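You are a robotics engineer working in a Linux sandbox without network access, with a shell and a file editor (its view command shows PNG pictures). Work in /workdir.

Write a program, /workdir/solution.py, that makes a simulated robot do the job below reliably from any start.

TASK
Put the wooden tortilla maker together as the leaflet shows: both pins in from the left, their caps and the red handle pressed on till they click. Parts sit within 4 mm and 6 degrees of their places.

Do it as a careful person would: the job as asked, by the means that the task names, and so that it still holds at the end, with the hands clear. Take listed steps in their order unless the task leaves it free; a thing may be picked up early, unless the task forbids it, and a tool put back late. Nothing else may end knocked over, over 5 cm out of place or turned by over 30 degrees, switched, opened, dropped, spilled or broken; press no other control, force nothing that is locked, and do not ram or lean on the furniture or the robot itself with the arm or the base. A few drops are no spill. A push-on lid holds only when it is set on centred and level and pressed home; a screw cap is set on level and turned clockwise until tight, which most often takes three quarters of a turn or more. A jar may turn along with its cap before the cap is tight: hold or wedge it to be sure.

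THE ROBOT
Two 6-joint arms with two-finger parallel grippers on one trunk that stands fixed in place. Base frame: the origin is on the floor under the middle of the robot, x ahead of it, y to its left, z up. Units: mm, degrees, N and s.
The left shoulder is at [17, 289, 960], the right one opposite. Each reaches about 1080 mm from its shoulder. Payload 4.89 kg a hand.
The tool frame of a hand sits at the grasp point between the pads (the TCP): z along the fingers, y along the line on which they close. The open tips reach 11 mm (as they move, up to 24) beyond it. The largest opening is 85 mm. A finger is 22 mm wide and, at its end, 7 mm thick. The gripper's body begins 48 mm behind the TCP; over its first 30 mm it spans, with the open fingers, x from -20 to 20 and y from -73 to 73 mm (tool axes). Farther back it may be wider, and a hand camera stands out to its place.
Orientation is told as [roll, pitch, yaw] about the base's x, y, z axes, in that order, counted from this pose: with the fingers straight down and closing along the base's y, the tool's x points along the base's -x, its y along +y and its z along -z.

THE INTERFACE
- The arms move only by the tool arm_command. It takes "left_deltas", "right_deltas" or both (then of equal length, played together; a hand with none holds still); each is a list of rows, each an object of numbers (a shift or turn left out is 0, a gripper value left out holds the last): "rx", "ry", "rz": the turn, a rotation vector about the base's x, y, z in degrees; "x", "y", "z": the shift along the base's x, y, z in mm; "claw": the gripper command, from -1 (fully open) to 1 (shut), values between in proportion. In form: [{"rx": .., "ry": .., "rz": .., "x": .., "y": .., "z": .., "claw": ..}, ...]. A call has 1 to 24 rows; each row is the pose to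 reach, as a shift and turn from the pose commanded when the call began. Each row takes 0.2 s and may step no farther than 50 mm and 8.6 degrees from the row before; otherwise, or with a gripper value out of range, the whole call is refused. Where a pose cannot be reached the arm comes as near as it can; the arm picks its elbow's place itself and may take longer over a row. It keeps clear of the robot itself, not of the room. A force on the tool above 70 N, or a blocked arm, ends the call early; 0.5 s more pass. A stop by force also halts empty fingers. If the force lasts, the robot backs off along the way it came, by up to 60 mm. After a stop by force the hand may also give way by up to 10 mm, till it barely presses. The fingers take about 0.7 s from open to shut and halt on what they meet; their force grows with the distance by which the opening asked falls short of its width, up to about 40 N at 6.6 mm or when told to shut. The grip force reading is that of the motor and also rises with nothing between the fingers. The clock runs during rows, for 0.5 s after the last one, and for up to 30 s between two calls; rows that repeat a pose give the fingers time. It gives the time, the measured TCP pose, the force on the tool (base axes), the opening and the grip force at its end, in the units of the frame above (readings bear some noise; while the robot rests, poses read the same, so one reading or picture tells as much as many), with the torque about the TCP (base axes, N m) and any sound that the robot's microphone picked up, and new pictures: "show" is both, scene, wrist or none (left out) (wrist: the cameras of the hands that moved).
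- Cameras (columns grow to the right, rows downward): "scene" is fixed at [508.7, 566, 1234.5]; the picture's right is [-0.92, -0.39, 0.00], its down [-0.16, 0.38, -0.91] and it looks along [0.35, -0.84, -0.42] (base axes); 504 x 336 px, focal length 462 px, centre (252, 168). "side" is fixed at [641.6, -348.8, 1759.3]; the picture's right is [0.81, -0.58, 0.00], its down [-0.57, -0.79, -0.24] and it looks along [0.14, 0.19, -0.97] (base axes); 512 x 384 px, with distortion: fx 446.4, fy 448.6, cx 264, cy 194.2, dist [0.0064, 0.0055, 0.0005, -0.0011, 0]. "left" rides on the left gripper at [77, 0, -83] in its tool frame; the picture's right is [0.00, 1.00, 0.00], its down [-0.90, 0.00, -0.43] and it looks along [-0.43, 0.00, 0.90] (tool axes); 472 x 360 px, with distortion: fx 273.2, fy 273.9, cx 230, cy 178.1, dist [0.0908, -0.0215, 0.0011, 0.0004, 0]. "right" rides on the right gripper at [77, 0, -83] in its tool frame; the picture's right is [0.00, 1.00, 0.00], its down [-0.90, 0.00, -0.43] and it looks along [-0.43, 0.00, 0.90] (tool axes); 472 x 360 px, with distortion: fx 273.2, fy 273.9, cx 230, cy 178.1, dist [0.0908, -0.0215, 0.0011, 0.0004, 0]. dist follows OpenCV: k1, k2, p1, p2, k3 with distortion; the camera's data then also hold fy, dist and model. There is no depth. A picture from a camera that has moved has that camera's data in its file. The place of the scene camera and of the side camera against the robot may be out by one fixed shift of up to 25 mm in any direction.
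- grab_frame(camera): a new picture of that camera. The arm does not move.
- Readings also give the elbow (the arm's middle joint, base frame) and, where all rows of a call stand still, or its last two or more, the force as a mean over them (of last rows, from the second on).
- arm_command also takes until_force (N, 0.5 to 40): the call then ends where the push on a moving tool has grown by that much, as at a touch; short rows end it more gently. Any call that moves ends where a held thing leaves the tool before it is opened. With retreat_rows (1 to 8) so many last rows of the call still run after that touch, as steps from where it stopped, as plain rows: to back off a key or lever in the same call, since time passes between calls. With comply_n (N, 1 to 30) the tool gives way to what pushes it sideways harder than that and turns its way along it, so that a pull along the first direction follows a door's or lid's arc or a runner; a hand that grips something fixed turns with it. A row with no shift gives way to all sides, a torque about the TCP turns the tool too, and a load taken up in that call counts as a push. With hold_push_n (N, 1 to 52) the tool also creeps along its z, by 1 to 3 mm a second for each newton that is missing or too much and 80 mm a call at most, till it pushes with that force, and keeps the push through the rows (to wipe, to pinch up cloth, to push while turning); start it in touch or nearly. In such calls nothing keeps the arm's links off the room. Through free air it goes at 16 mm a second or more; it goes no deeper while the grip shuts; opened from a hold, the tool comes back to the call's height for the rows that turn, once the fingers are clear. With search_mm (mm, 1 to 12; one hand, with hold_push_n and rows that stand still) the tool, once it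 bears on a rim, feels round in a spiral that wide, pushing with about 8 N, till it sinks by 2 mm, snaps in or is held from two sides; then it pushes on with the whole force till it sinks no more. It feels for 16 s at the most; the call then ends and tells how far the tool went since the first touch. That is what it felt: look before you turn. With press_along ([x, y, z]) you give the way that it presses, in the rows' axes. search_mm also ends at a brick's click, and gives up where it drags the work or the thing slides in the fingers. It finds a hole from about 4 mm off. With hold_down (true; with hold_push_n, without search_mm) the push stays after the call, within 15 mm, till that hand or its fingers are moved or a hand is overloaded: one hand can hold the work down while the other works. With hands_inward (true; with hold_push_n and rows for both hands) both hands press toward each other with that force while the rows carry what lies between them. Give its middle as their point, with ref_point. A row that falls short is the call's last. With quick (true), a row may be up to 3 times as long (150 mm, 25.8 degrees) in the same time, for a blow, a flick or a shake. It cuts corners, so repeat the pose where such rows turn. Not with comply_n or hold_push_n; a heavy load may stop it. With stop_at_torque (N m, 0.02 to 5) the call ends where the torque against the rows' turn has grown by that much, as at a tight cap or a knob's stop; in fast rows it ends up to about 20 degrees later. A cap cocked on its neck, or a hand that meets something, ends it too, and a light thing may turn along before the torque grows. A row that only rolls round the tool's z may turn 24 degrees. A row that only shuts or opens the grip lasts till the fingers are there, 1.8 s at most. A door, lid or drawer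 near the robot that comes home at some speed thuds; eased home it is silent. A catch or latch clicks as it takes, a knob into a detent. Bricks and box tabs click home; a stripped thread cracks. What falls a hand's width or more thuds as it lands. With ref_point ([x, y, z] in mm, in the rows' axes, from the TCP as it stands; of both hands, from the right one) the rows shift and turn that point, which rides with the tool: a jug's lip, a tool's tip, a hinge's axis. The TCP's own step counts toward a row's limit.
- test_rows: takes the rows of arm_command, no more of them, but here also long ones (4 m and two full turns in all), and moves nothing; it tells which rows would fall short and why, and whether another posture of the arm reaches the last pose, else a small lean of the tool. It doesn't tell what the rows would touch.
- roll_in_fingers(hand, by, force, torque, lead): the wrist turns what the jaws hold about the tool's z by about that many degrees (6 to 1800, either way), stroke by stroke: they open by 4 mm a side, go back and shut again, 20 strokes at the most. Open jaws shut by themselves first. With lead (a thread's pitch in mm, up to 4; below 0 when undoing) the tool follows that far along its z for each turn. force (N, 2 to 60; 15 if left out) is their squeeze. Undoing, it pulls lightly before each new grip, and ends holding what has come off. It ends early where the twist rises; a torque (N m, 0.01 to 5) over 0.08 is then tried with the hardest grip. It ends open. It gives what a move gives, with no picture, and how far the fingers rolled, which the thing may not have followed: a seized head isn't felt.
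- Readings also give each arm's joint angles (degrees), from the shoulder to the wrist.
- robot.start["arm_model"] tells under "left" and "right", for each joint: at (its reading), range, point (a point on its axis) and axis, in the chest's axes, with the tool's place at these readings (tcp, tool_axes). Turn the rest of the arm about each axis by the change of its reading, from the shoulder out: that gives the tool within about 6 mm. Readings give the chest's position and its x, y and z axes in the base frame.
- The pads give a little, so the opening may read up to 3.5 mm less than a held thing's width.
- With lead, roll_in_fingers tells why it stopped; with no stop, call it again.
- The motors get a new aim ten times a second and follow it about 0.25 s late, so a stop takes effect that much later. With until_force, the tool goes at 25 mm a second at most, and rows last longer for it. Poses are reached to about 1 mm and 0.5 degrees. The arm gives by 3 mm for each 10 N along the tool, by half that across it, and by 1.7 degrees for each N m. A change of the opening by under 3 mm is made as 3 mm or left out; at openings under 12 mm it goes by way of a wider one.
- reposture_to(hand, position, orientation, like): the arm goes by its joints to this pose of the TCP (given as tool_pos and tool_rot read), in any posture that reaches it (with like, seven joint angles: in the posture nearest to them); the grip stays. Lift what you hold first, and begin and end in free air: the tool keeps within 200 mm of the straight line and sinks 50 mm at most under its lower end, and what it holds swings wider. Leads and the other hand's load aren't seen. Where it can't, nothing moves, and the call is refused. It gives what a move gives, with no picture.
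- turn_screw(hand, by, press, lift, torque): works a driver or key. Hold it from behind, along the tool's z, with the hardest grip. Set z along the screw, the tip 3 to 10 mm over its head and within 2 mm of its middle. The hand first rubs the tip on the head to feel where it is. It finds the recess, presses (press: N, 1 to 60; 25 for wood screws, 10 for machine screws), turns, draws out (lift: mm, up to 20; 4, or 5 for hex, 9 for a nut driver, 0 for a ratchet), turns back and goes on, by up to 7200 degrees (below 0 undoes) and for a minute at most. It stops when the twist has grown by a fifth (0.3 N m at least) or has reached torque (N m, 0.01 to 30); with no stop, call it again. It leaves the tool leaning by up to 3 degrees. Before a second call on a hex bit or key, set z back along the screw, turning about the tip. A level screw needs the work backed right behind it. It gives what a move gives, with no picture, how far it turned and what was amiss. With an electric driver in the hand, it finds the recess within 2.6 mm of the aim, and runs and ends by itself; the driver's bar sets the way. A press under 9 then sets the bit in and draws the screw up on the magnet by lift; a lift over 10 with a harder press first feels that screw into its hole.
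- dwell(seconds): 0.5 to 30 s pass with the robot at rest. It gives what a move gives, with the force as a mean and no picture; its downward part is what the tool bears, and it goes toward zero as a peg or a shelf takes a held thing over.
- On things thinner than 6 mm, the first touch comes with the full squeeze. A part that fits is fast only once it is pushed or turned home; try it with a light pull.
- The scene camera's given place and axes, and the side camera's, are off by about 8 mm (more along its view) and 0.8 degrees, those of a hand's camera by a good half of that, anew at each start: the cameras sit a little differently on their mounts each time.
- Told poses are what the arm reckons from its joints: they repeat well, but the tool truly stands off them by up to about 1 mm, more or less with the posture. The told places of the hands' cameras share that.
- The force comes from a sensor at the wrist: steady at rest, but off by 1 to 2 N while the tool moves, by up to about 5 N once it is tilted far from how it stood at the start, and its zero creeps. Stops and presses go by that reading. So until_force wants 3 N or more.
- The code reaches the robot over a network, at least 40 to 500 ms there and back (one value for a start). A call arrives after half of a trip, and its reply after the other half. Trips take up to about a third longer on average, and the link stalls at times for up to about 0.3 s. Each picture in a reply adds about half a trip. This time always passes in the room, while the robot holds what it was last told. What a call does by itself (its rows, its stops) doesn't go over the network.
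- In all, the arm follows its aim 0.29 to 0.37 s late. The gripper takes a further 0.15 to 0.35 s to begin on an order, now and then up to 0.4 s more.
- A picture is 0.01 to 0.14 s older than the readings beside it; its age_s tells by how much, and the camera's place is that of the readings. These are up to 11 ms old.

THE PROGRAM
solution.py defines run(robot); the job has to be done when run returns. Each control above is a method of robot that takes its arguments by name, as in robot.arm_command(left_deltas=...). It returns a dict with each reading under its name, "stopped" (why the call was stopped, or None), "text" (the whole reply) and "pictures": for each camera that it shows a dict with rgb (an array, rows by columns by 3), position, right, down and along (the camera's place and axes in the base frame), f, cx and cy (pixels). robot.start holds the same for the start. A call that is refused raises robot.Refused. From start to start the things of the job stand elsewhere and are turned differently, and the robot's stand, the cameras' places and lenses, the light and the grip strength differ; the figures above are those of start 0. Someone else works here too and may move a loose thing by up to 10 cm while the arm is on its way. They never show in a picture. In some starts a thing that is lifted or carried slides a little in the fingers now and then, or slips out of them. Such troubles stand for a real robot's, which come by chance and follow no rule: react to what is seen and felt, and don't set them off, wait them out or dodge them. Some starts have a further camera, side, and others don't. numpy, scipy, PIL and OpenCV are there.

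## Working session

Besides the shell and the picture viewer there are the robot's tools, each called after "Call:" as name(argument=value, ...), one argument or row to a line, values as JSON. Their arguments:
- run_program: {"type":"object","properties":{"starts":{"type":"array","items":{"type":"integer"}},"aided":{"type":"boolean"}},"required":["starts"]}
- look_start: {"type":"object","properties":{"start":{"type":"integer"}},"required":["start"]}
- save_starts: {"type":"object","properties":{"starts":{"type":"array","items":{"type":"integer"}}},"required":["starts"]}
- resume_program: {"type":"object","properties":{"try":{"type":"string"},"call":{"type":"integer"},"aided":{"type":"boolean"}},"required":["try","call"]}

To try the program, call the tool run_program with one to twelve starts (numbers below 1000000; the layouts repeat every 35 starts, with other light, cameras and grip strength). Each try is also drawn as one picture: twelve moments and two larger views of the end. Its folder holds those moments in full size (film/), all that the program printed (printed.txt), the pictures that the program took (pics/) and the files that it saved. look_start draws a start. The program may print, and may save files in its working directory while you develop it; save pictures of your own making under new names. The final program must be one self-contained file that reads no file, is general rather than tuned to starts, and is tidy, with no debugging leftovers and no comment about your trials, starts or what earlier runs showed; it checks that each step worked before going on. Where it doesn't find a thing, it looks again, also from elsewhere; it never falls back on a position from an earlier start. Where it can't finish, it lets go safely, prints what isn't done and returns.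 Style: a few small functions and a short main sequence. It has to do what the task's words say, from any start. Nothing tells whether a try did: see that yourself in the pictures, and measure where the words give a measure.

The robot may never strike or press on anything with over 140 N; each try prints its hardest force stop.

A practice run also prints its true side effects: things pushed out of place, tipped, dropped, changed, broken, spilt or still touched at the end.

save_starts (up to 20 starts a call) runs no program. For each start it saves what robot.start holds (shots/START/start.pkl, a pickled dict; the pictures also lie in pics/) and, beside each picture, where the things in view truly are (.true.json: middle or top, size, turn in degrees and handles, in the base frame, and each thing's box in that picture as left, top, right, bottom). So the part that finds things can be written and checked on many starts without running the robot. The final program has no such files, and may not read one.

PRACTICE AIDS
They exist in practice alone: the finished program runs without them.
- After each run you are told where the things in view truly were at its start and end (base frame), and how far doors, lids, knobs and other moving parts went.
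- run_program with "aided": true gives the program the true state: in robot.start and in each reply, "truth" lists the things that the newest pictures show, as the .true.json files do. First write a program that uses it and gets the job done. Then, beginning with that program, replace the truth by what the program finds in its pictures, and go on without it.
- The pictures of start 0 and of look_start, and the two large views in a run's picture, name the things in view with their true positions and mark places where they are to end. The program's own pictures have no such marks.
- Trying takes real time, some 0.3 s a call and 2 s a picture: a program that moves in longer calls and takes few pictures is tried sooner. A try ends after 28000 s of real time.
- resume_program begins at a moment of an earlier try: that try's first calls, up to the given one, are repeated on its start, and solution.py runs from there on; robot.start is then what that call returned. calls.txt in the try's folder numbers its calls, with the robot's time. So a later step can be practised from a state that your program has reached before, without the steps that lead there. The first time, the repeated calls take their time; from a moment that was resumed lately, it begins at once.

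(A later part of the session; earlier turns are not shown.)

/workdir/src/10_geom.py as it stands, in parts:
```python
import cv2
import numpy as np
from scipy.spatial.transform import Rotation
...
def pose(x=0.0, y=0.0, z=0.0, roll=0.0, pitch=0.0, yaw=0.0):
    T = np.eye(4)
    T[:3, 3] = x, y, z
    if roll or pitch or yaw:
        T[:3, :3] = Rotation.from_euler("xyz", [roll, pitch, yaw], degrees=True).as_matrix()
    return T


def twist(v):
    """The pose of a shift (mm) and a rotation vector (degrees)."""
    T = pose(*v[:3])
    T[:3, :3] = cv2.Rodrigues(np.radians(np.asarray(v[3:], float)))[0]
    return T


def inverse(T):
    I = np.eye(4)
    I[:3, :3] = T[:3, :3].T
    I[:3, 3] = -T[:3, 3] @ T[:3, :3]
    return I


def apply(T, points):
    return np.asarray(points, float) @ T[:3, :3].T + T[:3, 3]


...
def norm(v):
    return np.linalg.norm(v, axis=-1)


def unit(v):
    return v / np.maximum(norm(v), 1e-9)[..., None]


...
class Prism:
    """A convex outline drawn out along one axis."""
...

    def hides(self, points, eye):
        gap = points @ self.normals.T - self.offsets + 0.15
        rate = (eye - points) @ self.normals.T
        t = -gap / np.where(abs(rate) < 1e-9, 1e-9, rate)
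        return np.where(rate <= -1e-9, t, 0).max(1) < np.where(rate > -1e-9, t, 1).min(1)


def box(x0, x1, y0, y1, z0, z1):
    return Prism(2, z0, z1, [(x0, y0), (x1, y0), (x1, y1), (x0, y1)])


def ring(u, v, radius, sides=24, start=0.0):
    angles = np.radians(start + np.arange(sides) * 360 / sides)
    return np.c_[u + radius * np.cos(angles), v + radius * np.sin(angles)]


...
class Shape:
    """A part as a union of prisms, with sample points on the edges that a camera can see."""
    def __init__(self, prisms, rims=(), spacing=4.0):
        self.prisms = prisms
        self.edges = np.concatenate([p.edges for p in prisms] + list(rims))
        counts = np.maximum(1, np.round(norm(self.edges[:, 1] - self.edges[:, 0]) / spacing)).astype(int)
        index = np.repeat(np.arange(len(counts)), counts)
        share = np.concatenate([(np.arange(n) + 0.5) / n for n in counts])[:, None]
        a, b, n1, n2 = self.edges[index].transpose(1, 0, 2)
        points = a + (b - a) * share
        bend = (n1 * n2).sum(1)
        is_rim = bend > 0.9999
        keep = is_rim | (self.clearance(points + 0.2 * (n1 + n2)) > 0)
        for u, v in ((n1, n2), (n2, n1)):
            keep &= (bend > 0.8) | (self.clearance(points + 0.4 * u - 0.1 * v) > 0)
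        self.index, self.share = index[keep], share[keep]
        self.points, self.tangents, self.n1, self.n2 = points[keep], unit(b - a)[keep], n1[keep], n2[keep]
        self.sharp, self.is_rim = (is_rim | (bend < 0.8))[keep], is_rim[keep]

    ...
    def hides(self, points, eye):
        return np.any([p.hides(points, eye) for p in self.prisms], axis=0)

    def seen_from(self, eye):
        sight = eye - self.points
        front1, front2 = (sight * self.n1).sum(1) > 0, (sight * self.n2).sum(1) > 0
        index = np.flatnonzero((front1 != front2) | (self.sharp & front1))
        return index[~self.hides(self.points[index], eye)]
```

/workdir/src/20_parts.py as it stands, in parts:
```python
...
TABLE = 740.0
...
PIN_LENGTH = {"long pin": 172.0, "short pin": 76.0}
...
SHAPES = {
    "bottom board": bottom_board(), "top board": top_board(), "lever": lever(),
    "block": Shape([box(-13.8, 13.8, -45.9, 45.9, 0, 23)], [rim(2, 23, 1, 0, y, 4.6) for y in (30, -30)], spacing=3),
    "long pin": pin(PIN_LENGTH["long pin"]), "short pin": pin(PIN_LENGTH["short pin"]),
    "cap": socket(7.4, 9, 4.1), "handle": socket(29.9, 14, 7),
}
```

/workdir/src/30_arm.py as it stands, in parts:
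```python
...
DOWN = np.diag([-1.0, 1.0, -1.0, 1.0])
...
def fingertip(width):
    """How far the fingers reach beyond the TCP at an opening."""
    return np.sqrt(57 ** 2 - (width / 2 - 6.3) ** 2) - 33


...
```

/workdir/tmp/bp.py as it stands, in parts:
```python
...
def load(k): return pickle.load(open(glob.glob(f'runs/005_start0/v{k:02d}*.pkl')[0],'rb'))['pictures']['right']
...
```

Call:
run_program(
  starts=[0,1,2,3,5,7,8,11,15,20,30,34],
  aided=true,
)

```text
start 0: the program ran to its end; ended at 30 s after 19 calls; force stops 0; side effects: none; picture: runs/007_start0/film.png
truly, at the start (base frame, mm): bottom board middle [907.0, -231.0, 788.0], turned -82.0 degrees; top board middle [945.0, 0.0, 757.0], turned -111.0 degrees; pressure block middle [751.0, 58.0, 751.0], turned -45.0 degrees; wooden lever middle [922.0, -361.0, 752.0], turned -90.0 degrees; long pin middle [727.0, -134.0, 747.0], turned 73.0 degrees; short pin middle [914.0, -451.0, 747.0], turned 87.0 degrees; pin cap middle [689.0, -284.0, 749.0], turned 159.0 degrees; pin cap middle [993.0, -467.0, 749.0], turned -175.0 degrees; lever handle middle [729.0, -420.0, 754.0], turned -163.0 degrees; red tape gun middle [866.0, 214.0, 769.0], turned 10.0 degrees
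truly, at the end (base frame, mm): bottom board middle [907.0, -231.0, 788.0], turned -82.0 degrees; top board middle [945.0, 0.0, 757.0], turned -111.0 degrees; pressure block middle [751.0, 58.0, 751.0], turned -45.0 degrees; wooden lever middle [922.0, -361.0, 752.0], turned -90.0 degrees; long pin middle [727.0, -134.0, 747.0], turned 73.0 degrees; short pin middle [914.0, -451.0, 747.0], turned 87.0 degrees; pin cap middle [689.0, -284.0, 749.0], turned 159.0 degrees; pin cap middle [993.0, -467.0, 749.0], turned -175.0 degrees; lever handle middle [729.0, -420.0, 754.0], turned -163.0 degrees; brown carton right bottom flap middle [746.0, 405.0, 744.0], turned to -0.0 degrees (shut 90.0, open 0.0); brown carton back bottom flap middle [742.0, 443.0, 751.0], turned to 0.0 degrees (shut 90.0, open 0.0); brown carton right wall middle [832.0, 405.0, 744.0], turned to 2.0 degrees (shut 90.0, open 0.0); brown carton back wall middle [832.0, 443.0, 751.0], turned to 178.0 degrees (shut 90.0, open 0.0); red tape gun middle [866.0, 214.0, 769.0], turned 10.0 degrees
truly, parts that move: brown carton right bottom flap turns from 90 (shut) to 0 (open) degrees: -0 at the start, -0 to -0 on the way, -0 at the end; brown carton back bottom flap turns from 90 (shut) to 0 (open) degrees: 0 at the start, 0 to 0 on the way, 0 at the end; brown carton right wall turns from 90 (shut) to 0 (open) degrees: 2 at the start, 2 to 2 on the way, 2 at the end; brown carton back wall turns from 90 (shut) to 0 (open) degrees: 178 at the start, 178 to 178 on the way, 178 at the end

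start 1: the program ran to its end; ended at 27 s after 19 calls; force stops 0; side effects: none; picture: runs/007_start1/film.png
truly, at the start (base frame, mm): bottom board middle [935.0, -229.0, 788.0], turned -86.0 degrees; top board middle [936.0, -1.0, 757.0], turned -173.0 degrees; pressure block middle [751.0, -33.0, 751.0], turned -12.0 degrees; wooden lever middle [908.0, -352.0, 752.0], turned -92.0 degrees; long pin middle [718.0, -200.0, 747.0], turned 103.0 degrees; short pin middle [936.0, -474.0, 747.0], turned 122.0 degrees; pin cap middle [689.0, -322.0, 749.0], turned -175.0 degrees; pin cap middle [853.0, -477.0, 749.0], turned -163.0 degrees; lever handle middle [746.0, -418.0, 754.0], turned -174.0 degrees
truly, at the end (base frame, mm): bottom board middle [935.0, -229.0, 788.0], turned -86.0 degrees; top board middle [936.0, -1.0, 757.0], turned -173.0 degrees; pressure block middle [751.0, -33.0, 751.0], turned -12.0 degrees; wooden lever middle [908.0, -352.0, 752.0], turned -92.0 degrees; long pin middle [718.0, -200.0, 747.0], turned 103.0 degrees; short pin middle [936.0, -474.0, 747.0], turned 122.0 degrees; pin cap middle [689.0, -322.0, 749.0], turned -175.0 degrees; pin cap middle [853.0, -477.0, 749.0], turned -163.0 degrees; lever handle middle [746.0, -418.0, 754.0], turned -174.0 degrees; brown carton right bottom flap middle [746.0, 405.0, 744.0], turned to -0.0 degrees (shut 90.0, open 0.0); brown carton back bottom flap middle [742.0, 442.0, 751.0], turned to 0.0 degrees (shut 90.0, open 0.0); brown carton right wall middle [832.0, 404.0, 744.0], turned to 2.0 degrees (shut 90.0, open 0.0); brown carton back wall middle [832.0, 442.0, 751.0], turned to 178.0 degrees (shut 90.0, open 0.0); red tape gun middle [866.0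, 214.0, 769.0], turned 10.0 degrees
truly, parts that move: brown carton right bottom flap turns from 90 (shut) to 0 (open) degrees: -0 at the start, -0 to -0 on the way, -0 at the end; brown carton back bottom flap turns from 90 (shut) to 0 (open) degrees: 0 at the start, 0 to 0 on the way, 0 at the end; brown carton back wall turns from 90 (shut) to 0 (open) degrees: 178 at the start, 178 to 178 on the way, 178 at the end; brown carton right wall turns from 90 (shut) to 0 (open) degrees: 2 at the start, 2 to 2 on the way, 2 at the end

start 2: the program ran to its end; ended at 29 s after 19 calls; force stops 0; side effects: none; picture: runs/007_start2/film.png
truly, at the start (base frame, mm): bottom board middle [931.0, -197.0, 788.0], turned -97.0 degrees; top board middle [984.0, -1.0, 757.0], turned 91.0 degrees; pressure block middle [807.0, -2.0, 751.0], turned 2.0 degrees; wooden lever middle [881.0, -346.0, 752.0], turned -97.0 degrees; long pin middle [751.0, -130.0, 747.0], turned 91.0 degrees; short pin middle [960.0, -451.0, 747.0], turned 128.0 degrees; pin cap middle [730.0, -355.0, 749.0], turned 144.0 degrees; pin cap middle [832.0, -421.0, 749.0], turned -162.0 degrees; lever handle middle [730.0, -462.0, 754.0], turned 158.0 degrees
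truly, at the end (base frame, mm): bottom board middle [931.0, -197.0, 788.0], turned -97.0 degrees; top board middle [984.0, -1.0, 757.0], turned 91.0 degrees; pressure block middle [807.0, -2.0, 751.0], turned 2.0 degrees; wooden lever middle [881.0, -346.0, 752.0], turned -97.0 degrees; long pin middle [751.0, -130.0, 747.0], turned 91.0 degrees; short pin middle [960.0, -451.0, 747.0], turned 128.0 degrees; pin cap middle [730.0, -355.0, 749.0], turned 144.0 degrees; pin cap middle [832.0, -421.0, 749.0], turned -162.0 degrees; lever handle middle [730.0, -462.0, 754.0], turned 158.0 degrees; brown carton right bottom flap middle [746.0, 405.0, 744.0], turned to -0.0 degrees (shut 90.0, open 0.0); brown carton back bottom flap middle [742.0, 442.0, 751.0], turned to 0.0 degrees (shut 90.0, open 0.0); brown carton right wall middle [832.0, 404.0, 744.0], turned to 2.0 degrees (shut 90.0, open 0.0); brown carton back wall middle [832.0, 442.0, 751.0], turned to 178.0 degrees (shut 90.0, open 0.0); red tape gun middle [866.0, 214.0, 769.0], turned 10.0 degrees
truly, parts that move: brown carton right bottom flap turns from 90 (shut) to 0 (open) degrees: -0 at the start, -0 to -0 on the way, -0 at the end; brown carton back bottom flap turns from 90 (shut) to 0 (open) degrees: 0 at the start, 0 to 0 on the way, 0 at the end; brown carton back wall turns from 90 (shut) to 0 (open) degrees: 178 at the start, 178 to 178 on the way, 178 at the end; brown carton right wall turns from 90 (shut) to 0 (open) degrees: 2 at the start, 2 to 2 on the way, 2 at the end

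start 3: the program ran to its end; ended at 34 s after 19 calls; force stops 0; side effects: none; picture: runs/007_start3/film.png
truly, at the start (base frame, mm): bottom board middle [945.0, -212.0, 788.0], turned -101.0 degrees; top board middle [986.0, -5.0, 757.0], turned 89.0 degrees; pressure block middle [782.0, 6.0, 751.0], turned -102.0 degrees; wooden lever middle [891.0, -380.0, 752.0], turned -88.0 degrees; long pin middle [757.0, -188.0, 747.0], turned 103.0 degrees; short pin middle [1060.0, -391.0, 747.0], turned 51.0 degrees; pin cap middle [722.0, -337.0, 749.0], turned 162.0 degrees; pin cap middle [952.0, -483.0, 749.0], turned -179.0 degrees; lever handle middle [696.0, -427.0, 754.0], turned 159.0 degrees; red tape gun middle [866.0, 214.0, 769.0], turned 10.0 degrees
truly, at the end (base frame, mm): bottom board middle [945.0, -212.0, 788.0], turned -101.0 degrees; top board middle [986.0, -5.0, 757.0], turned 89.0 degrees; pressure block middle [782.0, 6.0, 751.0], turned -102.0 degrees; wooden lever middle [891.0, -380.0, 752.0], turned -88.0 degrees; long pin middle [757.0, -188.0, 747.0], turned 103.0 degrees; short pin middle [1060.0, -391.0, 747.0], turned 51.0 degrees; pin cap middle [722.0, -337.0, 749.0], turned 162.0 degrees; pin cap middle [952.0, -483.0, 749.0], turned -179.0 degrees; lever handle middle [696.0, -427.0, 754.0], turned 159.0 degrees; brown carton right bottom flap middle [746.0, 405.0, 744.0], turned to -0.0 degrees (shut 90.0, open 0.0); brown carton back bottom flap middle [742.0, 443.0, 751.0], turned to 0.0 degrees (shut 90.0, open 0.0); brown carton right wall middle [832.0, 405.0, 744.0], turned to 2.0 degrees (shut 90.0, open 0.0); brown carton back wall middle [832.0, 443.0, 751.0], turned to 178.0 degrees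 (shut 90.0, open 0.0); red tape gun middle [866.0, 214.0, 769.0], turned 10.0 degrees
truly, parts that move: brown carton right bottom flap turns from 90 (shut) to 0 (open) degrees: -0 at the start, -0 to -0 on the way, -0 at the end; brown carton back bottom flap turns from 90 (shut) to 0 (open) degrees: 0 at the start, 0 to 0 on the way, 0 at the end; brown carton right wall turns from 90 (shut) to 0 (open) degrees: 2 at the start, 2 to 2 on the way, 2 at the end; brown carton back wall turns from 90 (shut) to 0 (open) degrees: 178 at the start, 178 to 178 on the way, 178 at the end

start 5: the program ran to its end; ended at 29 s after 19 calls; force stops 0; side effects: none; picture: runs/007_start5/film.png
truly, at the start (base frame, mm): bottom board middle [819.0, -270.0, 788.0], turned -87.0 degrees; top board middle [902.0, -54.0, 757.0], turned -171.0 degrees; pressure block middle [708.0, -49.0, 751.0], turned 176.0 degrees; wooden lever middle [845.0, -387.0, 752.0], turned -90.0 degrees; long pin middle [662.0, -219.0, 747.0], turned 95.0 degrees; short pin middle [993.0, -496.0, 747.0], turned 70.0 degrees; pin cap middle [705.0, -399.0, 749.0], turned 179.0 degrees; pin cap middle [799.0, -466.0, 749.0], turned -176.0 degrees; lever handle middle [838.0, -582.0, 754.0], turned 155.0 degrees
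truly, at the end (base frame, mm): bottom board middle [819.0, -270.0, 788.0], turned -87.0 degrees; top board middle [902.0, -54.0, 757.0], turned -171.0 degrees; pressure block middle [708.0, -49.0, 751.0], turned 176.0 degrees; wooden lever middle [845.0, -387.0, 752.0], turned -90.0 degrees; long pin middle [662.0, -219.0, 747.0], turned 95.0 degrees; short pin middle [993.0, -496.0, 747.0], turned 70.0 degrees; pin cap middle [705.0, -399.0, 749.0], turned 179.0 degrees; pin cap middle [799.0, -466.0, 749.0], turned -176.0 degrees; lever handle middle [838.0, -582.0, 754.0], turned 155.0 degrees; brown carton right bottom flap middle [696.0, 355.0, 744.0], turned to -0.0 degrees (shut 90.0, open 0.0); brown carton back bottom flap middle [692.0, 393.0, 751.0], turned to 0.0 degrees (shut 90.0, open 0.0); brown carton right wall middle [782.0, 355.0, 744.0], turned to 2.0 degrees (shut 90.0, open 0.0); brown carton back wall middle [782.0, 393.0, 751.0], turned to 178.0 degrees (shut 90.0, open 0.0); brown carton front bottom flap middle [692.0, 547.0, 742.0], turned to 0.0 degrees (shut 90.0, open 0.0); red tape gun middle [816.0, 164.0, 769.0], turned 10.0 degrees; brown carton left bottom flap middle [696.0, 585.0, 748.0], turned to 0.0 degrees (shut 90.0, open 0.0)
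truly, parts that move: brown carton right bottom flap turns from 90 (shut) to 0 (open) degrees: -0 at the start, -0 to -0 on the way, -0 at the end; brown carton back bottom flap turns from 90 (shut) to 0 (open) degrees: 0 at the start, 0 to 0 on the way, 0 at the end; brown carton right wall turns from 90 (shut) to 0 (open) degrees: 2 at the start, 2 to 2 on the way, 2 at the end; brown carton back wall turns from 90 (shut) to 0 (open) degrees: 178 at the start, 178 to 178 on the way, 178 at the end; brown carton left bottom flap turns from 90 (shut) to 0 (open) degrees: 0 at the start, 0 to 0 on the way, 0 at the end; brown carton right top flap turns from 90 (shut) to 0 (open) degrees: -0 at the start, -0 to -0 on the way, -0 at the end; brown carton front bottom flap turns from 90 (shut) to 0 (open) degrees: 0 at the start, 0 to 0 on the way, 0 at the end

start 7: the program ran to its end; ended at 27 s after 19 calls; force stops 0; side effects: none; picture: runs/007_start7/film.png
truly, at the start (base frame, mm): bottom board middle [893.0, -211.0, 788.0], turned -76.0 degrees; top board middle [1011.0, 8.0, 757.0], turned 180.0 degrees; pressure block middle [741.0, -5.0, 751.0], turned 32.0 degrees; wooden lever middle [931.0, -357.0, 752.0], turned -84.0 degrees; long pin middle [701.0, -179.0, 747.0], turned 82.0 degrees; short pin middle [961.0, -447.0, 747.0], turned 99.0 degrees; pin cap middle [689.0, -311.0, 749.0], turned 171.0 degrees; pin cap middle [764.0, -376.0, 749.0], turned -173.0 degrees; lever handle middle [797.0, -480.0, 754.0], turned 172.0 degrees
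truly, at the end (base frame, mm): bottom board middle [893.0, -211.0, 788.0], turned -76.0 degrees; top board middle [1011.0, 8.0, 757.0], turned 180.0 degrees; pressure block middle [741.0, -5.0, 751.0], turned 32.0 degrees; wooden lever middle [931.0, -357.0, 752.0], turned -84.0 degrees; long pin middle [701.0, -179.0, 747.0], turned 82.0 degrees; short pin middle [961.0, -447.0, 747.0], turned 99.0 degrees; pin cap middle [689.0, -311.0, 749.0], turned 171.0 degrees; pin cap middle [764.0, -376.0, 749.0], turned -173.0 degrees; lever handle middle [797.0, -480.0, 754.0], turned 172.0 degrees; brown carton right bottom flap middle [746.0, 405.0, 744.0], turned to -0.0 degrees (shut 90.0, open 0.0); brown carton back bottom flap middle [742.0, 443.0, 751.0], turned to 0.0 degrees (shut 90.0, open 0.0); brown carton right wall middle [832.0, 405.0, 744.0], turned to 2.0 degrees (shut 90.0, open 0.0); brown carton back wall middle [832.0, 443.0, 751.0], turned to 178.0 degrees (shut 90.0, open 0.0); red tape gun middle [866.0, 214.0, 769.0], turned 10.0 degrees
truly, parts that move: brown carton right bottom flap turns from 90 (shut) to 0 (open) degrees: -0 at the start, -0 to -0 on the way, -0 at the end; brown carton back bottom flap turns from 90 (shut) to 0 (open) degrees: 0 at the start, 0 to 0 on the way, 0 at the end; brown carton right wall turns from 90 (shut) to 0 (open) degrees: 2 at the start, 2 to 2 on the way, 2 at the end; brown carton back wall turns from 90 (shut) to 0 (open) degrees: 178 at the start, 178 to 178 on the way, 178 at the end

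start 8: the program ran to its end; ended at 37 s after 19 calls; force stops 0; side effects: none; picture: runs/007_start8/film.png
truly, at the start (base frame, mm): bottom board middle [849.0, -210.0, 788.0], turned -103.0 degrees; top board middle [831.0, 13.0, 757.0], turned -98.0 degrees; pressure block middle [652.0, 63.0, 751.0], turned 82.0 degrees; wooden lever middle [875.0, -362.0, 752.0], turned -101.0 degrees; long pin middle [657.0, -139.0, 747.0], turned 77.0 degrees; short pin middle [906.0, -488.0, 747.0], turned 101.0 degrees; pin cap middle [677.0, -344.0, 749.0], turned -175.0 degrees; pin cap middle [745.0, -470.0, 749.0], turned 180.0 degrees; lever handle middle [700.0, -411.0, 754.0], turned -149.0 degrees; red tape gun middle [816.0, 214.0, 769.0], turned 10.0 degrees; brown carton right bottom flap middle [696.0, 405.0, 744.0], turned to -0.0 degrees (shut 90.0, open 0.0)
truly, at the end (base frame, mm): bottom board middle [849.0, -210.0, 788.0], turned -103.0 degrees; top board middle [831.0, 13.0, 757.0], turned -98.0 degrees; pressure block middle [652.0, 63.0, 751.0], turned 82.0 degrees; wooden lever middle [875.0, -362.0, 752.0], turned -101.0 degrees; long pin middle [657.0, -139.0, 747.0], turned 77.0 degrees; short pin middle [906.0, -488.0, 747.0], turned 101.0 degrees; pin cap middle [677.0, -344.0, 749.0], turned -175.0 degrees; pin cap middle [745.0, -470.0, 749.0], turned 180.0 degrees; lever handle middle [700.0, -411.0, 754.0], turned -149.0 degrees; brown carton right bottom flap middle [696.0, 405.0, 744.0], turned to -0.0 degrees (shut 90.0, open 0.0); brown carton back bottom flap middle [692.0, 443.0, 751.0], turned to 0.0 degrees (shut 90.0, open 0.0); brown carton right wall middle [782.0, 405.0, 744.0], turned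 to 2.0 degrees (shut 90.0, open 0.0); brown carton back wall middle [782.0, 443.0, 751.0], turned to 178.0 degrees (shut 90.0, open 0.0); red tape gun middle [816.0, 214.0, 769.0], turned 10.0 degrees; brown carton right top flap middle [868.0, 405.0, 744.0], turned to -0.0 degrees (shut 90.0, open 0.0)
truly, parts that move: brown carton right bottom flap turns from 90 (shut) to 0 (open) degrees: -0 at the start, -0 to -0 on the way, -0 at the end; brown carton back bottom flap turns from 90 (shut) to 0 (open) degrees: 0 at the start, 0 to 0 on the way, 0 at the end; brown carton right wall turns from 90 (shut) to 0 (open) degrees: 2 at the start, 2 to 2 on the way, 2 at the end; brown carton back wall turns from 90 (shut) to 0 (open) degrees: 178 at the start, 178 to 178 on the way, 178 at the end; brown carton right top flap turns from 90 (shut) to 0 (open) degrees: -0 at the start, -0 to -0 on the way, -0 at the end

start 11: the program ran to its end; ended at 32 s after 19 calls; force stops 0; side effects: none; picture: runs/007_start11/film.png
truly, at the start (base frame, mm): bottom board middle [842.0, -268.0, 788.0], turned -100.0 degrees; top board middle [892.0, -63.0, 757.0], turned -83.0 degrees; pressure block middle [751.0, -81.0, 751.0], turned -85.0 degrees; wooden lever middle [849.0, -416.0, 752.0], turned -97.0 degrees; long pin middle [668.0, -239.0, 747.0], turned 79.0 degrees; short pin middle [874.0, -538.0, 747.0], turned 104.0 degrees; pin cap middle [688.0, -395.0, 749.0], turned 161.0 degrees; pin cap middle [791.0, -538.0, 749.0], turned 163.0 degrees; lever handle middle [662.0, -467.0, 754.0], turned -153.0 degrees; red tape gun middle [816.0, 164.0, 769.0], turned 10.0 degrees
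truly, at the end (base frame, mm): bottom board middle [842.0, -268.0, 788.0], turned -100.0 degrees; top board middle [892.0, -63.0, 757.0], turned -83.0 degrees; pressure block middle [751.0, -81.0, 751.0], turned -85.0 degrees; wooden lever middle [849.0, -416.0, 752.0], turned -97.0 degrees; long pin middle [668.0, -239.0, 747.0], turned 79.0 degrees; short pin middle [874.0, -538.0, 747.0], turned 104.0 degrees; pin cap middle [688.0, -395.0, 749.0], turned 161.0 degrees; pin cap middle [791.0, -538.0, 749.0], turned 163.0 degrees; lever handle middle [662.0, -467.0, 754.0], turned -153.0 degrees; brown carton right bottom flap middle [696.0, 355.0, 744.0], turned to -0.0 degrees (shut 90.0, open 0.0); brown carton back bottom flap middle [692.0, 393.0, 751.0], turned to 0.0 degrees (shut 90.0, open 0.0); brown carton right wall middle [782.0, 355.0, 744.0], turned to 2.0 degrees (shut 90.0, open 0.0); brown carton back wall middle [782.0, 393.0, 751.0], turned to 178.0 degrees (shut 90.0, open 0.0); brown carton front bottom flap middle [692.0, 547.0, 742.0], turned to 0.0 degrees (shut 90.0, open 0.0); red tape gun middle [816.0, 164.0, 769.0], turned 10.0 degrees; brown carton left bottom flap middle [696.0, 585.0, 748.0], turned to 0.0 degrees (shut 90.0, open 0.0)
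truly, parts that move: brown carton right bottom flap turns from 90 (shut) to 0 (open) degrees: -0 at the start, -0 to -0 on the way, -0 at the end; brown carton back bottom flap turns from 90 (shut) to 0 (open) degrees: 0 at the start, 0 to 0 on the way, 0 at the end; brown carton right wall turns from 90 (shut) to 0 (open) degrees: 2 at the start, 2 to 2 on the way, 2 at the end; brown carton back wall turns from 90 (shut) to 0 (open) degrees: 178 at the start, 178 to 178 on the way, 178 at the end; brown carton back top flap turns from 90 (shut) to 0 (open) degrees: 0 at the start, 0 to 0 on the way, 0 at the end; brown carton right top flap turns from 90 (shut) to 0 (open) degrees: -0 at the start, -0 to -0 on the way, -0 at the end; brown carton front bottom flap turns from 90 (shut) to 0 (open) degrees: 0 at the start, 0 to 0 on the way, 0 at the end; brown carton left bottom flap turns from 90 (shut) to 0 (open) degrees: 0 at the start, 0 to 0 on the way, 0 at the end

start 15: the program ran to its end; ended at 26 s after 19 calls; force stops 0; side effects: none; picture: runs/007_start15/film.png
truly, at the start (base frame, mm): bottom board middle [906.0, -216.0, 788.0], turned 110.0 degrees; top board middle [929.0, 11.0, 757.0], turned -83.0 degrees; pressure block middle [724.0, 50.0, 751.0], turned 146.0 degrees; wooden lever middle [879.0, -376.0, 752.0], turned -87.0 degrees; long pin middle [726.0, -171.0, 747.0], turned 91.0 degrees; short pin middle [972.0, -456.0, 747.0], turned 118.0 degrees; pin cap middle [796.0, -460.0, 749.0], turned -167.0 degrees; pin cap middle [858.0, -480.0, 749.0], turned -175.0 degrees; lever handle middle [812.0, -519.0, 754.0], turned 170.0 degrees
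truly, at the end (base frame, mm): bottom board middle [906.0, -216.0, 788.0], turned 110.0 degrees; top board middle [929.0, 11.0, 757.0], turned -83.0 degrees; pressure block middle [724.0, 50.0, 751.0], turned 146.0 degrees; wooden lever middle [879.0, -376.0, 752.0], turned -87.0 degrees; long pin middle [726.0, -171.0, 747.0], turned 91.0 degrees; short pin middle [972.0, -456.0, 747.0], turned 118.0 degrees; pin cap middle [796.0, -460.0, 749.0], turned -167.0 degrees; pin cap middle [858.0, -480.0, 749.0], turned -175.0 degrees; lever handle middle [812.0, -519.0, 754.0], turned 170.0 degrees; brown carton right bottom flap middle [746.0, 405.0, 744.0], turned to -0.0 degrees (shut 90.0, open 0.0); brown carton back bottom flap middle [742.0, 443.0, 751.0], turned to 0.0 degrees (shut 90.0, open 0.0); brown carton right wall middle [832.0, 405.0, 744.0], turned to 2.0 degrees (shut 90.0, open 0.0); brown carton back wall middle [832.0, 443.0, 751.0], turned to 178.0 degrees (shut 90.0, open 0.0); red tape gun middle [866.0, 214.0, 769.0], turned 10.0 degrees
truly, parts that move: brown carton right bottom flap turns from 90 (shut) to 0 (open) degrees: -0 at the start, -0 to -0 on the way, -0 at the end; brown carton back bottom flap turns from 90 (shut) to 0 (open) degrees: 0 at the start, 0 to 0 on the way, 0 at the end; brown carton right wall turns from 90 (shut) to 0 (open) degrees: 2 at the start, 2 to 2 on the way, 2 at the end; brown carton back wall turns from 90 (shut) to 0 (open) degrees: 178 at the start, 178 to 178 on the way, 178 at the end

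start 20: the program ran to its end; ended at 35 s after 19 calls; force stops 0; side effects: none; picture: runs/007_start20/film.png
truly, at the start (base frame, mm): bottom board middle [829.0, -221.0, 788.0], turned -82.0 degrees; top board middle [841.0, 0.0, 757.0], turned 110.0 degrees; pressure block middle [654.0, 61.0, 751.0], turned -91.0 degrees; wooden lever middle [842.0, -378.0, 752.0], turned -88.0 degrees; long pin middle [656.0, -209.0, 747.0], turned 92.0 degrees; short pin middle [916.0, -470.0, 747.0], turned 120.0 degrees; pin cap middle [662.0, -387.0, 749.0], turned 178.0 degrees; pin cap middle [702.0, -390.0, 749.0], turned -159.0 degrees; lever handle middle [708.0, -453.0, 754.0], turned -170.0 degrees; red tape gun middle [816.0, 214.0, 769.0], turned 10.0 degrees
truly, at the end (base frame, mm): bottom board middle [829.0, -221.0, 788.0], turned -82.0 degrees; top board middle [841.0, 0.0, 757.0], turned 110.0 degrees; pressure block middle [654.0, 61.0, 751.0], turned -91.0 degrees; wooden lever middle [842.0, -378.0, 752.0], turned -88.0 degrees; long pin middle [656.0, -209.0, 747.0], turned 92.0 degrees; short pin middle [916.0, -470.0, 747.0], turned 120.0 degrees; pin cap middle [662.0, -387.0, 749.0], turned 178.0 degrees; pin cap middle [702.0, -390.0, 749.0], turned -159.0 degrees; lever handle middle [708.0, -453.0, 754.0], turned -170.0 degrees; brown carton right bottom flap middle [696.0, 405.0, 744.0], turned to -0.0 degrees (shut 90.0, open 0.0); brown carton back bottom flap middle [692.0, 442.0, 751.0], turned to 0.0 degrees (shut 90.0, open 0.0); brown carton right wall middle [782.0, 404.0, 744.0], turned to 2.0 degrees (shut 90.0, open 0.0); brown carton back wall middle [782.0, 442.0, 751.0], turned to 178.0 degrees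 (shut 90.0, open 0.0); red tape gun middle [816.0, 214.0, 769.0], turned 10.0 degrees; brown carton right top flap middle [868.0, 405.0, 744.0], turned to -0.0 degrees (shut 90.0, open 0.0); brown carton front bottom flap middle [692.0, 597.0, 742.0], turned to 0.0 degrees (shut 90.0, open 0.0)
truly, parts that move: brown carton right bottom flap turns from 90 (shut) to 0 (open) degrees: -0 at the start, -0 to -0 on the way, -0 at the end; brown carton back bottom flap turns from 90 (shut) to 0 (open) degrees: 0 at the start, 0 to 0 on the way, 0 at the end; brown carton right wall turns from 90 (shut) to 0 (open) degrees: 2 at the start, 2 to 2 on the way, 2 at the end; brown carton back wall turns from 90 (shut) to 0 (open) degrees: 178 at the start, 178 to 178 on the way, 178 at the end; brown carton right top flap turns from 90 (shut) to 0 (open) degrees: -0 at the start, -0 to -0 on the way, -0 at the end; brown carton front bottom flap turns from 90 (shut) to 0 (open) degrees: 0 at the start, 0 to 0 on the way, 0 at the end

start 30: the program ran to its end; ended at 26 s after 19 calls; force stops 0; side effects: none; picture: runs/007_start30/film.png
truly, at the start (base frame, mm): bottom board middle [938.0, -272.0, 788.0], turned -73.0 degrees; top board middle [975.0, -35.0, 757.0], turned -99.0 degrees; pressure block middle [805.0, -56.0, 751.0], turned 177.0 degrees; wooden lever middle [869.0, -422.0, 752.0], turned -86.0 degrees; long pin middle [763.0, -265.0, 747.0], turned 91.0 degrees; short pin middle [982.0, -512.0, 747.0], turned 93.0 degrees; pin cap middle [754.0, -470.0, 749.0], turned -172.0 degrees; pin cap middle [840.0, -483.0, 749.0], turned 130.0 degrees; lever handle middle [879.0, -577.0, 754.0], turned -171.0 degrees
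truly, at the end (base frame, mm): bottom board middle [938.0, -272.0, 788.0], turned -73.0 degrees; top board middle [975.0, -35.0, 757.0], turned -99.0 degrees; pressure block middle [805.0, -56.0, 751.0], turned 177.0 degrees; wooden lever middle [869.0, -422.0, 752.0], turned -86.0 degrees; long pin middle [763.0, -265.0, 747.0], turned 91.0 degrees; short pin middle [982.0, -512.0, 747.0], turned 93.0 degrees; pin cap middle [754.0, -470.0, 749.0], turned -172.0 degrees; pin cap middle [840.0, -483.0, 749.0], turned 130.0 degrees; lever handle middle [879.0, -577.0, 754.0], turned -171.0 degrees; brown carton right bottom flap middle [746.0, 355.0, 744.0], turned to -0.0 degrees (shut 90.0, open 0.0); brown carton back bottom flap middle [742.0, 393.0, 751.0], turned to 0.0 degrees (shut 90.0, open 0.0); brown carton right wall middle [832.0, 355.0, 744.0], turned to 2.0 degrees (shut 90.0, open 0.0); brown carton back wall middle [832.0, 393.0, 751.0], turned to 178.0 degrees (shut 90.0, open 0.0); brown carton front bottom flap middle [742.0, 547.0, 742.0], turned to 0.0 degrees (shut 90.0, open 0.0)
truly, parts that move: brown carton right bottom flap turns from 90 (shut) to 0 (open) degrees: -0 at the start, -0 to -0 on the way, -0 at the end; brown carton back bottom flap turns from 90 (shut) to 0 (open) degrees: 0 at the start, 0 to 0 on the way, 0 at the end; brown carton right wall turns from 90 (shut) to 0 (open) degrees: 2 at the start, 2 to 2 on the way, 2 at the end; brown carton back wall turns from 90 (shut) to 0 (open) degrees: 178 at the start, 178 to 178 on the way, 178 at the end; brown carton right top flap turns from 90 (shut) to 0 (open) degrees: -0 at the start, -0 to -0 on the way, -0 at the end; brown carton front bottom flap turns from 90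 (shut) to 0 (open) degrees: 0 at the start, 0 to 0 on the way, 0 at the end

start 34: the program ran to its end; ended at 30 s after 19 calls; force stops 0; side effects: none; picture: runs/007_start34/film.png
truly, at the start (base frame, mm): bottom board middle [900.0, -218.0, 788.0], turned 109.0 degrees; top board middle [935.0, 16.0, 757.0], turned -97.0 degrees; pressure block middle [686.0, -14.0, 751.0], turned 4.0 degrees; wooden lever middle [850.0, -363.0, 752.0], turned -92.0 degrees; long pin middle [697.0, -141.0, 747.0], turned 110.0 degrees; short pin middle [923.0, -493.0, 747.0], turned 89.0 degrees; pin cap middle [663.0, -353.0, 749.0], turned -178.0 degrees; pin cap middle [806.0, -419.0, 749.0], turned 170.0 degrees; lever handle middle [688.0, -448.0, 754.0], turned 166.0 degrees
truly, at the end (base frame, mm): bottom board middle [900.0, -218.0, 788.0], turned 109.0 degrees; top board middle [935.0, 16.0, 757.0], turned -97.0 degrees; pressure block middle [686.0, -14.0, 751.0], turned 4.0 degrees; wooden lever middle [850.0, -363.0, 752.0], turned -92.0 degrees; long pin middle [697.0, -141.0, 747.0], turned 110.0 degrees; short pin middle [923.0, -493.0, 747.0], turned 89.0 degrees; pin cap middle [663.0, -353.0, 749.0], turned -178.0 degrees; pin cap middle [806.0, -419.0, 749.0], turned 170.0 degrees; lever handle middle [688.0, -448.0, 754.0], turned 166.0 degrees; brown carton right bottom flap middle [696.0, 405.0, 744.0], turned to -0.0 degrees (shut 90.0, open 0.0); brown carton back bottom flap middle [692.0, 442.0, 751.0], turned to 0.0 degrees (shut 90.0, open 0.0); brown carton right wall middle [782.0, 404.0, 744.0], turned to 2.0 degrees (shut 90.0, open 0.0); brown carton back wall middle [782.0, 442.0, 751.0], turned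 to 178.0 degrees (shut 90.0, open 0.0); red tape gun middle [816.0, 214.0, 769.0], turned 10.0 degrees; brown carton right top flap middle [868.0, 405.0, 744.0], turned to -0.0 degrees (shut 90.0, open 0.0)
truly, parts that move: brown carton right bottom flap turns from 90 (shut) to 0 (open) degrees: -0 at the start, -0 to -0 on the way, -0 at the end; brown carton back bottom flap turns from 90 (shut) to 0 (open) degrees: 0 at the start, 0 to 0 on the way, 0 at the end; brown carton back wall turns from 90 (shut) to 0 (open) degrees: 178 at the start, 178 to 178 on the way, 178 at the end; brown carton right wall turns from 90 (shut) to 0 (open) degrees: 2 at the start, 2 to 2 on the way, 2 at the end; brown carton right top flap turns from 90 (shut) to 0 (open) degrees: -0 at the start, -0 to -0 on the way, -0 at the end
```

```bash
cd /workdir
cat > src/40_vision.py <<'E'


# ---------------------------------------------------------------- seeing

class Body:
    """A thing with a shape and a pose. While a hand holds it, the pose is in that hand's frame."""

    def __init__(self, kind, T, hand=None, shape=None):
        self.kind, self.T, self.hand = kind, T, hand
        self.shape = shape or SHAPES[kind]

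    def world(self, tools):
        return tools[self.hand] @ self.T if self.hand else self.T


@functools.lru_cache(None)
def pads(width):
    tip, half = fingertip(width), width / 2
    outline = [(-11, tip - 37), (11, tip - 37), *ring(6.5, tip - 4.5, 4.5, 16)[:5], *ring(-6.5, tip - 4.5, 4.5, 16)[4:9]]
    return Shape([Prism(1, s * half, s * (half + 6.5), outline) for s in (1, -1)], spacing=2)


@functools.lru_cache(None)
def gripper(width):
    """The hand without its pads; the camera's housing is the last prism."""
    tip, half = fingertip(width), width / 2
    prisms = [box(-20, 20, -30, 30, -78, -48), Prism(2, -290, -78, ring(0, 0, 43, 8, 22.5)), box(-62, -38, -22, 22, -122, -74)]
    for s in (1, -1):
        links = [(half, tip - 36), (half + 26, tip - 32), (half + 33, tip - 45), (half / 3 + 61, -65), (half / 3 + 61, -88), (0, -88), (0, -55)]
        links = cv2.convexHull(np.float32(links))[:, 0] * (s, 1)
        prisms += [box(-10, 10, s * (half + 6.5), s * (half + 16), tip - 38, tip - 2), Prism(0, -20, 20, links)]
    return Shape(prisms + [box(38, 112, -19, 19, -128, -76)], spacing=12)


class View:
    """A picture of a hand's camera, with the poses and openings of both hands."""

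    def __init__(self, picture, side, mount, tools, widths):
        self.picture, self.side, self.mount, self.tools = picture, side, mount, tools
        self.rgb = cv2.GaussianBlur(picture["rgb"].astype(np.float32), (0, 0), 0.6)
        self.told = pose(*picture["position"])
        self.told[:3, :3] = Rotation.from_matrix(np.c_[picture["right"], picture["down"], picture["along"]]).as_matrix()
        self.error = np.zeros(6)
        self.pads = {s: Body("pads", np.eye(4), s, pads(round(w, 1))) for s, w in widths.items()}
        self.hands = [Body("gripper", np.eye(4), s, gripper(round(w))) for s, w in widths.items()] + list(self.pads.values())

    @property
    def camera(self):
        return self.told @ twist(self.mount + self.error)

    def project(self, points):
        c = self.picture
        local = apply(inverse(self.camera), points)
        x, y = np.moveaxis(local[..., :2] / np.maximum(local[..., 2:], 1), -1, 0)
        k1, k2, p1, p2, k3 = c.get("dist", np.zeros(5))
        r = np.minimum(x * x + y * y, 2)
        radial = 1 + r * (k1 + r * (k2 + r * k3))
        u = x * radial + 2 * p1 * x * y + p2 * (r + 2 * x * x)
        v = y * radial + 2 * p2 * x * y + p1 * (r + 2 * y * y)
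        return np.where(r[..., None] < 2, np.stack([c["f"] * u + c["cx"], c.get("fy", c["f"]) * v + c["cy"]], -1), -99)

    def place_of(self, body):
        """Where a body is; what the camera's own hand holds shares the error of this view."""
        T = body.world(self.tools)
        return self.camera @ inverse(self.told @ twist(self.mount)) @ T if body.hand == self.side else T

    def shows(self, points, bodies=(), but=None):
        """Which points lie in the picture and are hidden neither by the bodies nor by a hand."""
        uv, eye = self.project(points), self.camera[:3, 3]
        shown = ((uv > 4) & (uv < np.array(self.rgb.shape[1::-1]) - 5)).all(1)
        for body in [*bodies, *self.hands]:
            if body is not but and shown.any():
                to_body = inverse(self.place_of(body))
                own = body.kind == "gripper" and body.hand == self.side
                shown[shown] = ~body.shape.hides(apply(to_body, points[shown]), apply(to_body, eye), skip_last=own)
        return shown

    def sample(self, uv, image=None):
        uv = np.float32(uv)
        return cv2.remap(self.rgb if image is None else image, uv[..., 0], uv[..., 1], cv2.INTER_LINEAR, borderMode=cv2.BORDER_REPLICATE)


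class Edges:
    """The edge points of a body that a view shows, and the picture's contrast across each of them."""

    def __init__(self, view, body, others):
        self.view, self.body = view, body
        T = view.place_of(body)
        index = body.shape.seen_from(apply(inverse(T), view.camera[:3, 3]))
        self.index = index[view.shows(apply(T, body.shape.points[index]), others, but=body)]

    def measure(self, reach):
        view, shape, index = self.view, self.body.shape, self.index
        T, camera = view.place_of(self.body), view.camera
        self.points = apply(T, shape.points[index])
        self.uv = view.project(self.points)
        along = unit(view.project(self.points + 0.1 * shape.tangents[index] @ T[:3, :3].T) - self.uv)
        across = np.c_[-along[:, 1], along[:, 0]]
        local = apply(inverse(camera), self.points)
        self.rate = np.c_[across, -(across * local[:, :2]).sum(1) / local[:, 2]] * (view.picture["f"] / local[:, 2:]) @ camera[:3, :3].T
        outward = np.where((self.rate @ T[:3, :3] * (shape.n1 + shape.n2)[index]).sum(1) < 0, -1, 1)[:, None]
        across, self.rate = across * outward, self.rate * outward
        steps = np.arange(-reach - 1.25, reach + 5.3, 0.5)
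        grid = self.uv[:, None] + across[:, None] * steps[:, None]
        profile = np.mean([view.sample(grid + k * along[:, None]) for k in (-2.2, -0.7, 0.7, 2.2)], axis=0)
        level = profile.mean((1, 2), keepdims=True) + 8
        light = (profile / level) ** 2.2 * np.sqrt(level * 100) / 2.2
        contrast = norm(light[:, 3:] - light[:, :-3])
        if self.body.kind in PIN_LENGTH:
            contrast[:, :-8] = np.maximum(contrast[:, :-8] - 0.6 * np.maximum(contrast[:, 6:-2], contrast[:, 8:]), 0)
        self.offsets, self.contrast = steps[:-11] + 0.75, contrast[:, :-8]
        self.trust = np.where(self.points[:, 2] < TABLE + (4.5 if self.body.kind == "bottom board" else 1.5), 0.15, 1.0)

    def peaks(self):
        """For each point: how many pixels off the nearest clear edge lies, and how clear it is."""
        c, offsets = self.contrast, self.offsets
        merit = (c[:, 1:-1] >= c[:, 2:]) * (c[:, 1:-1] > c[:, :-2]) * np.sqrt(c[:, 1:-1]) * np.exp(-(offsets[1:-1] / offsets[-1]) ** 2)
        i, j = np.arange(len(c)), merit.argmax(1) + 1
        before, peak, after = c[i, j - 1], c[i, j], c[i, j + 1]
        found = merit.max(1) > 0
        return found * (offsets[j] + 0.25 * (before - after) / np.minimum(before - 2 * peak + after, -1e-6)), found * np.clip((peak - 3) / 9, 0, 1)

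    def slopes(self, frame):
        """Pixels across the edges for each mm and degree of a twist about a frame."""
        return np.c_[self.rate @ frame[:3, :3], np.radians(np.cross(self.points - frame[:3, 3], self.rate)) @ frame[:3, :3]]
E
python3 - <<'E'
s=open('/workdir/src/10_geom.py').read()
s=s.replace("import cv2\n","import functools\n\nimport cv2\n",1)
s=s.replace('''    def hides(self, points, eye):
        return np.any([p.hides(points, eye) for p in self.prisms], axis=0)
''','''    def hides(self, points, eye, skip_last=False):
        hidden = self.bounds.hides(points, eye)
        if hidden.any():
            hidden[hidden] = np.any([p.hides(points[hidden], eye) for p in self.prisms[:len(self.prisms) - skip_last]], axis=0)
        return hidden
''')
s=s.replace('''        self.prisms = prisms
''','''        self.prisms = prisms
        self.corners = np.concatenate([p.corners for p in prisms])
        self.bounds = box(*np.c_[self.corners.min(0), self.corners.max(0)].ravel())
        self.middle = self.bounds.corners.mean(0)
''')
open('/workdir/src/10_geom.py','w').write(s)
E
cat > dev.py <<'E'
import glob,pickle,sys,time,json
for _f in sorted(glob.glob('/workdir/src/[1-8]*.py')): exec(compile(open(_f).read(),_f,'exec'))
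NAMES={'bottom board':'bottom board','top board':'top board','pressure block':'block','wooden lever':'lever','long pin':'long pin','short pin':'short pin','pin cap':'cap','lever handle':'handle'}
def true_bodies(things):
    out=[]
    for t in things:
        k=NAMES.get(t['name'])
        if not k: continue
        x,y,z=t['centre'];w=t['yaw']
        if k=='bottom board':T=pose(x,y,740,yaw=w+90)
        elif k=='top board':T=pose(x,y,740,yaw=w+90)@pose(-82.5)
        elif k=='block':T=pose(x,y,740,yaw=w+90)
        elif k=='lever':T=pose(x,y,752,yaw=w+90)@pose(100)
        elif k=='long pin':T=pose(x,y,746.7,0,1.7,w+180)@pose(-79)
        elif k=='short pin':T=pose(x,y,747,0,3.8,w+180)@pose(-31)
        else:T=pose(x,y,z,yaw=w-90)
        out.append(Body(k,T))
    return out
def load_survey(d):
    M={'left':np.zeros(6),'right':np.zeros(6)};V=[]
    for s,p,r,t in pickle.load(open(d+'/survey.pkl','rb')):
        V.append(View(p,s,M[s],{a:pose(*r[a+'_tool_pos'],*r[a+'_tool_rot'])@DOWN for a in M},{a:r[a+'_gripper_width'] for a in M}))
    n=int(d.split('start')[1])
    return V,true_bodies(json.load(open(f'/workdir/shots/{n%35}/pics/000_scene.true.json'))['things'])
def overlay(v,bodies,sc=2,others=None):
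    o=cv2.resize(v.picture['rgb'],None,fx=sc,fy=sc,interpolation=cv2.INTER_CUBIC)
    for b in bodies:
        e=Edges(v,b,bodies if others is None else others)
        for p in v.project(apply(v.place_of(b),b.shape.points[e.index])):
            cv2.circle(o,tuple(np.round((p+.5)*sc-.5).astype(int)),int(sc>2),(0,255,255),-1)
    return o
def tile(ims,cols,f='/workdir/tmp/a.png'):
    h=max(i.shape[0] for i in ims);w=max(i.shape[1] for i in ims);W=np.zeros((-(-len(ims)//cols)*h,cols*w,3),np.uint8)
    for k,i in enumerate(ims):
        if i.ndim==2:i=np.dstack([i]*3)
        W[k//cols*h:k//cols*h+i.shape[0],k%cols*w:k%cols*w+i.shape[1]]=np.clip(i,0,255)
    cv2.imwrite(f,W[...,::-1])
E
cat > tmp/t.py <<'E'
exec(open('dev.py').read())
import warnings;warnings.simplefilter('ignore')
ims=[]
for d in sorted(glob.glob('runs/007_*')):
    V,B=load_survey(d)
    X,Y=np.meshgrid(np.arange(1250,540,-2.5),np.arange(330,-780,-2.5),indexing='ij');P=np.dstack([X,Y,X*0+750])
    t=time.time();L=[]
    for v in V:
        im=v.sample(v.project(P));im[~v.shows(P.reshape(-1,3)).reshape(X.shape)]=np.nan
        L.append(im)
    ims.append(np.nan_to_num(np.nanmedian(L,0)));print(time.time()-t,end=' ')
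tile(ims,4)
V,B=load_survey('runs/007_start0')
tile([overlay(v,[v.pads[v.side]],3)[640:] for v in (V[1],V[6])],1,'tmp/b.png')
E
python3 tmp/t.py
```

```text
1.0419669151306152 0.9047222137451172 0.9423840045928955 0.9279031753540039 0.966804027557373 0.9620990753173828 0.9709904193878174 0.9460391998291016 0.9510641098022461 0.9827039241790771 0.96234130859375 0.9785652160644531 
```

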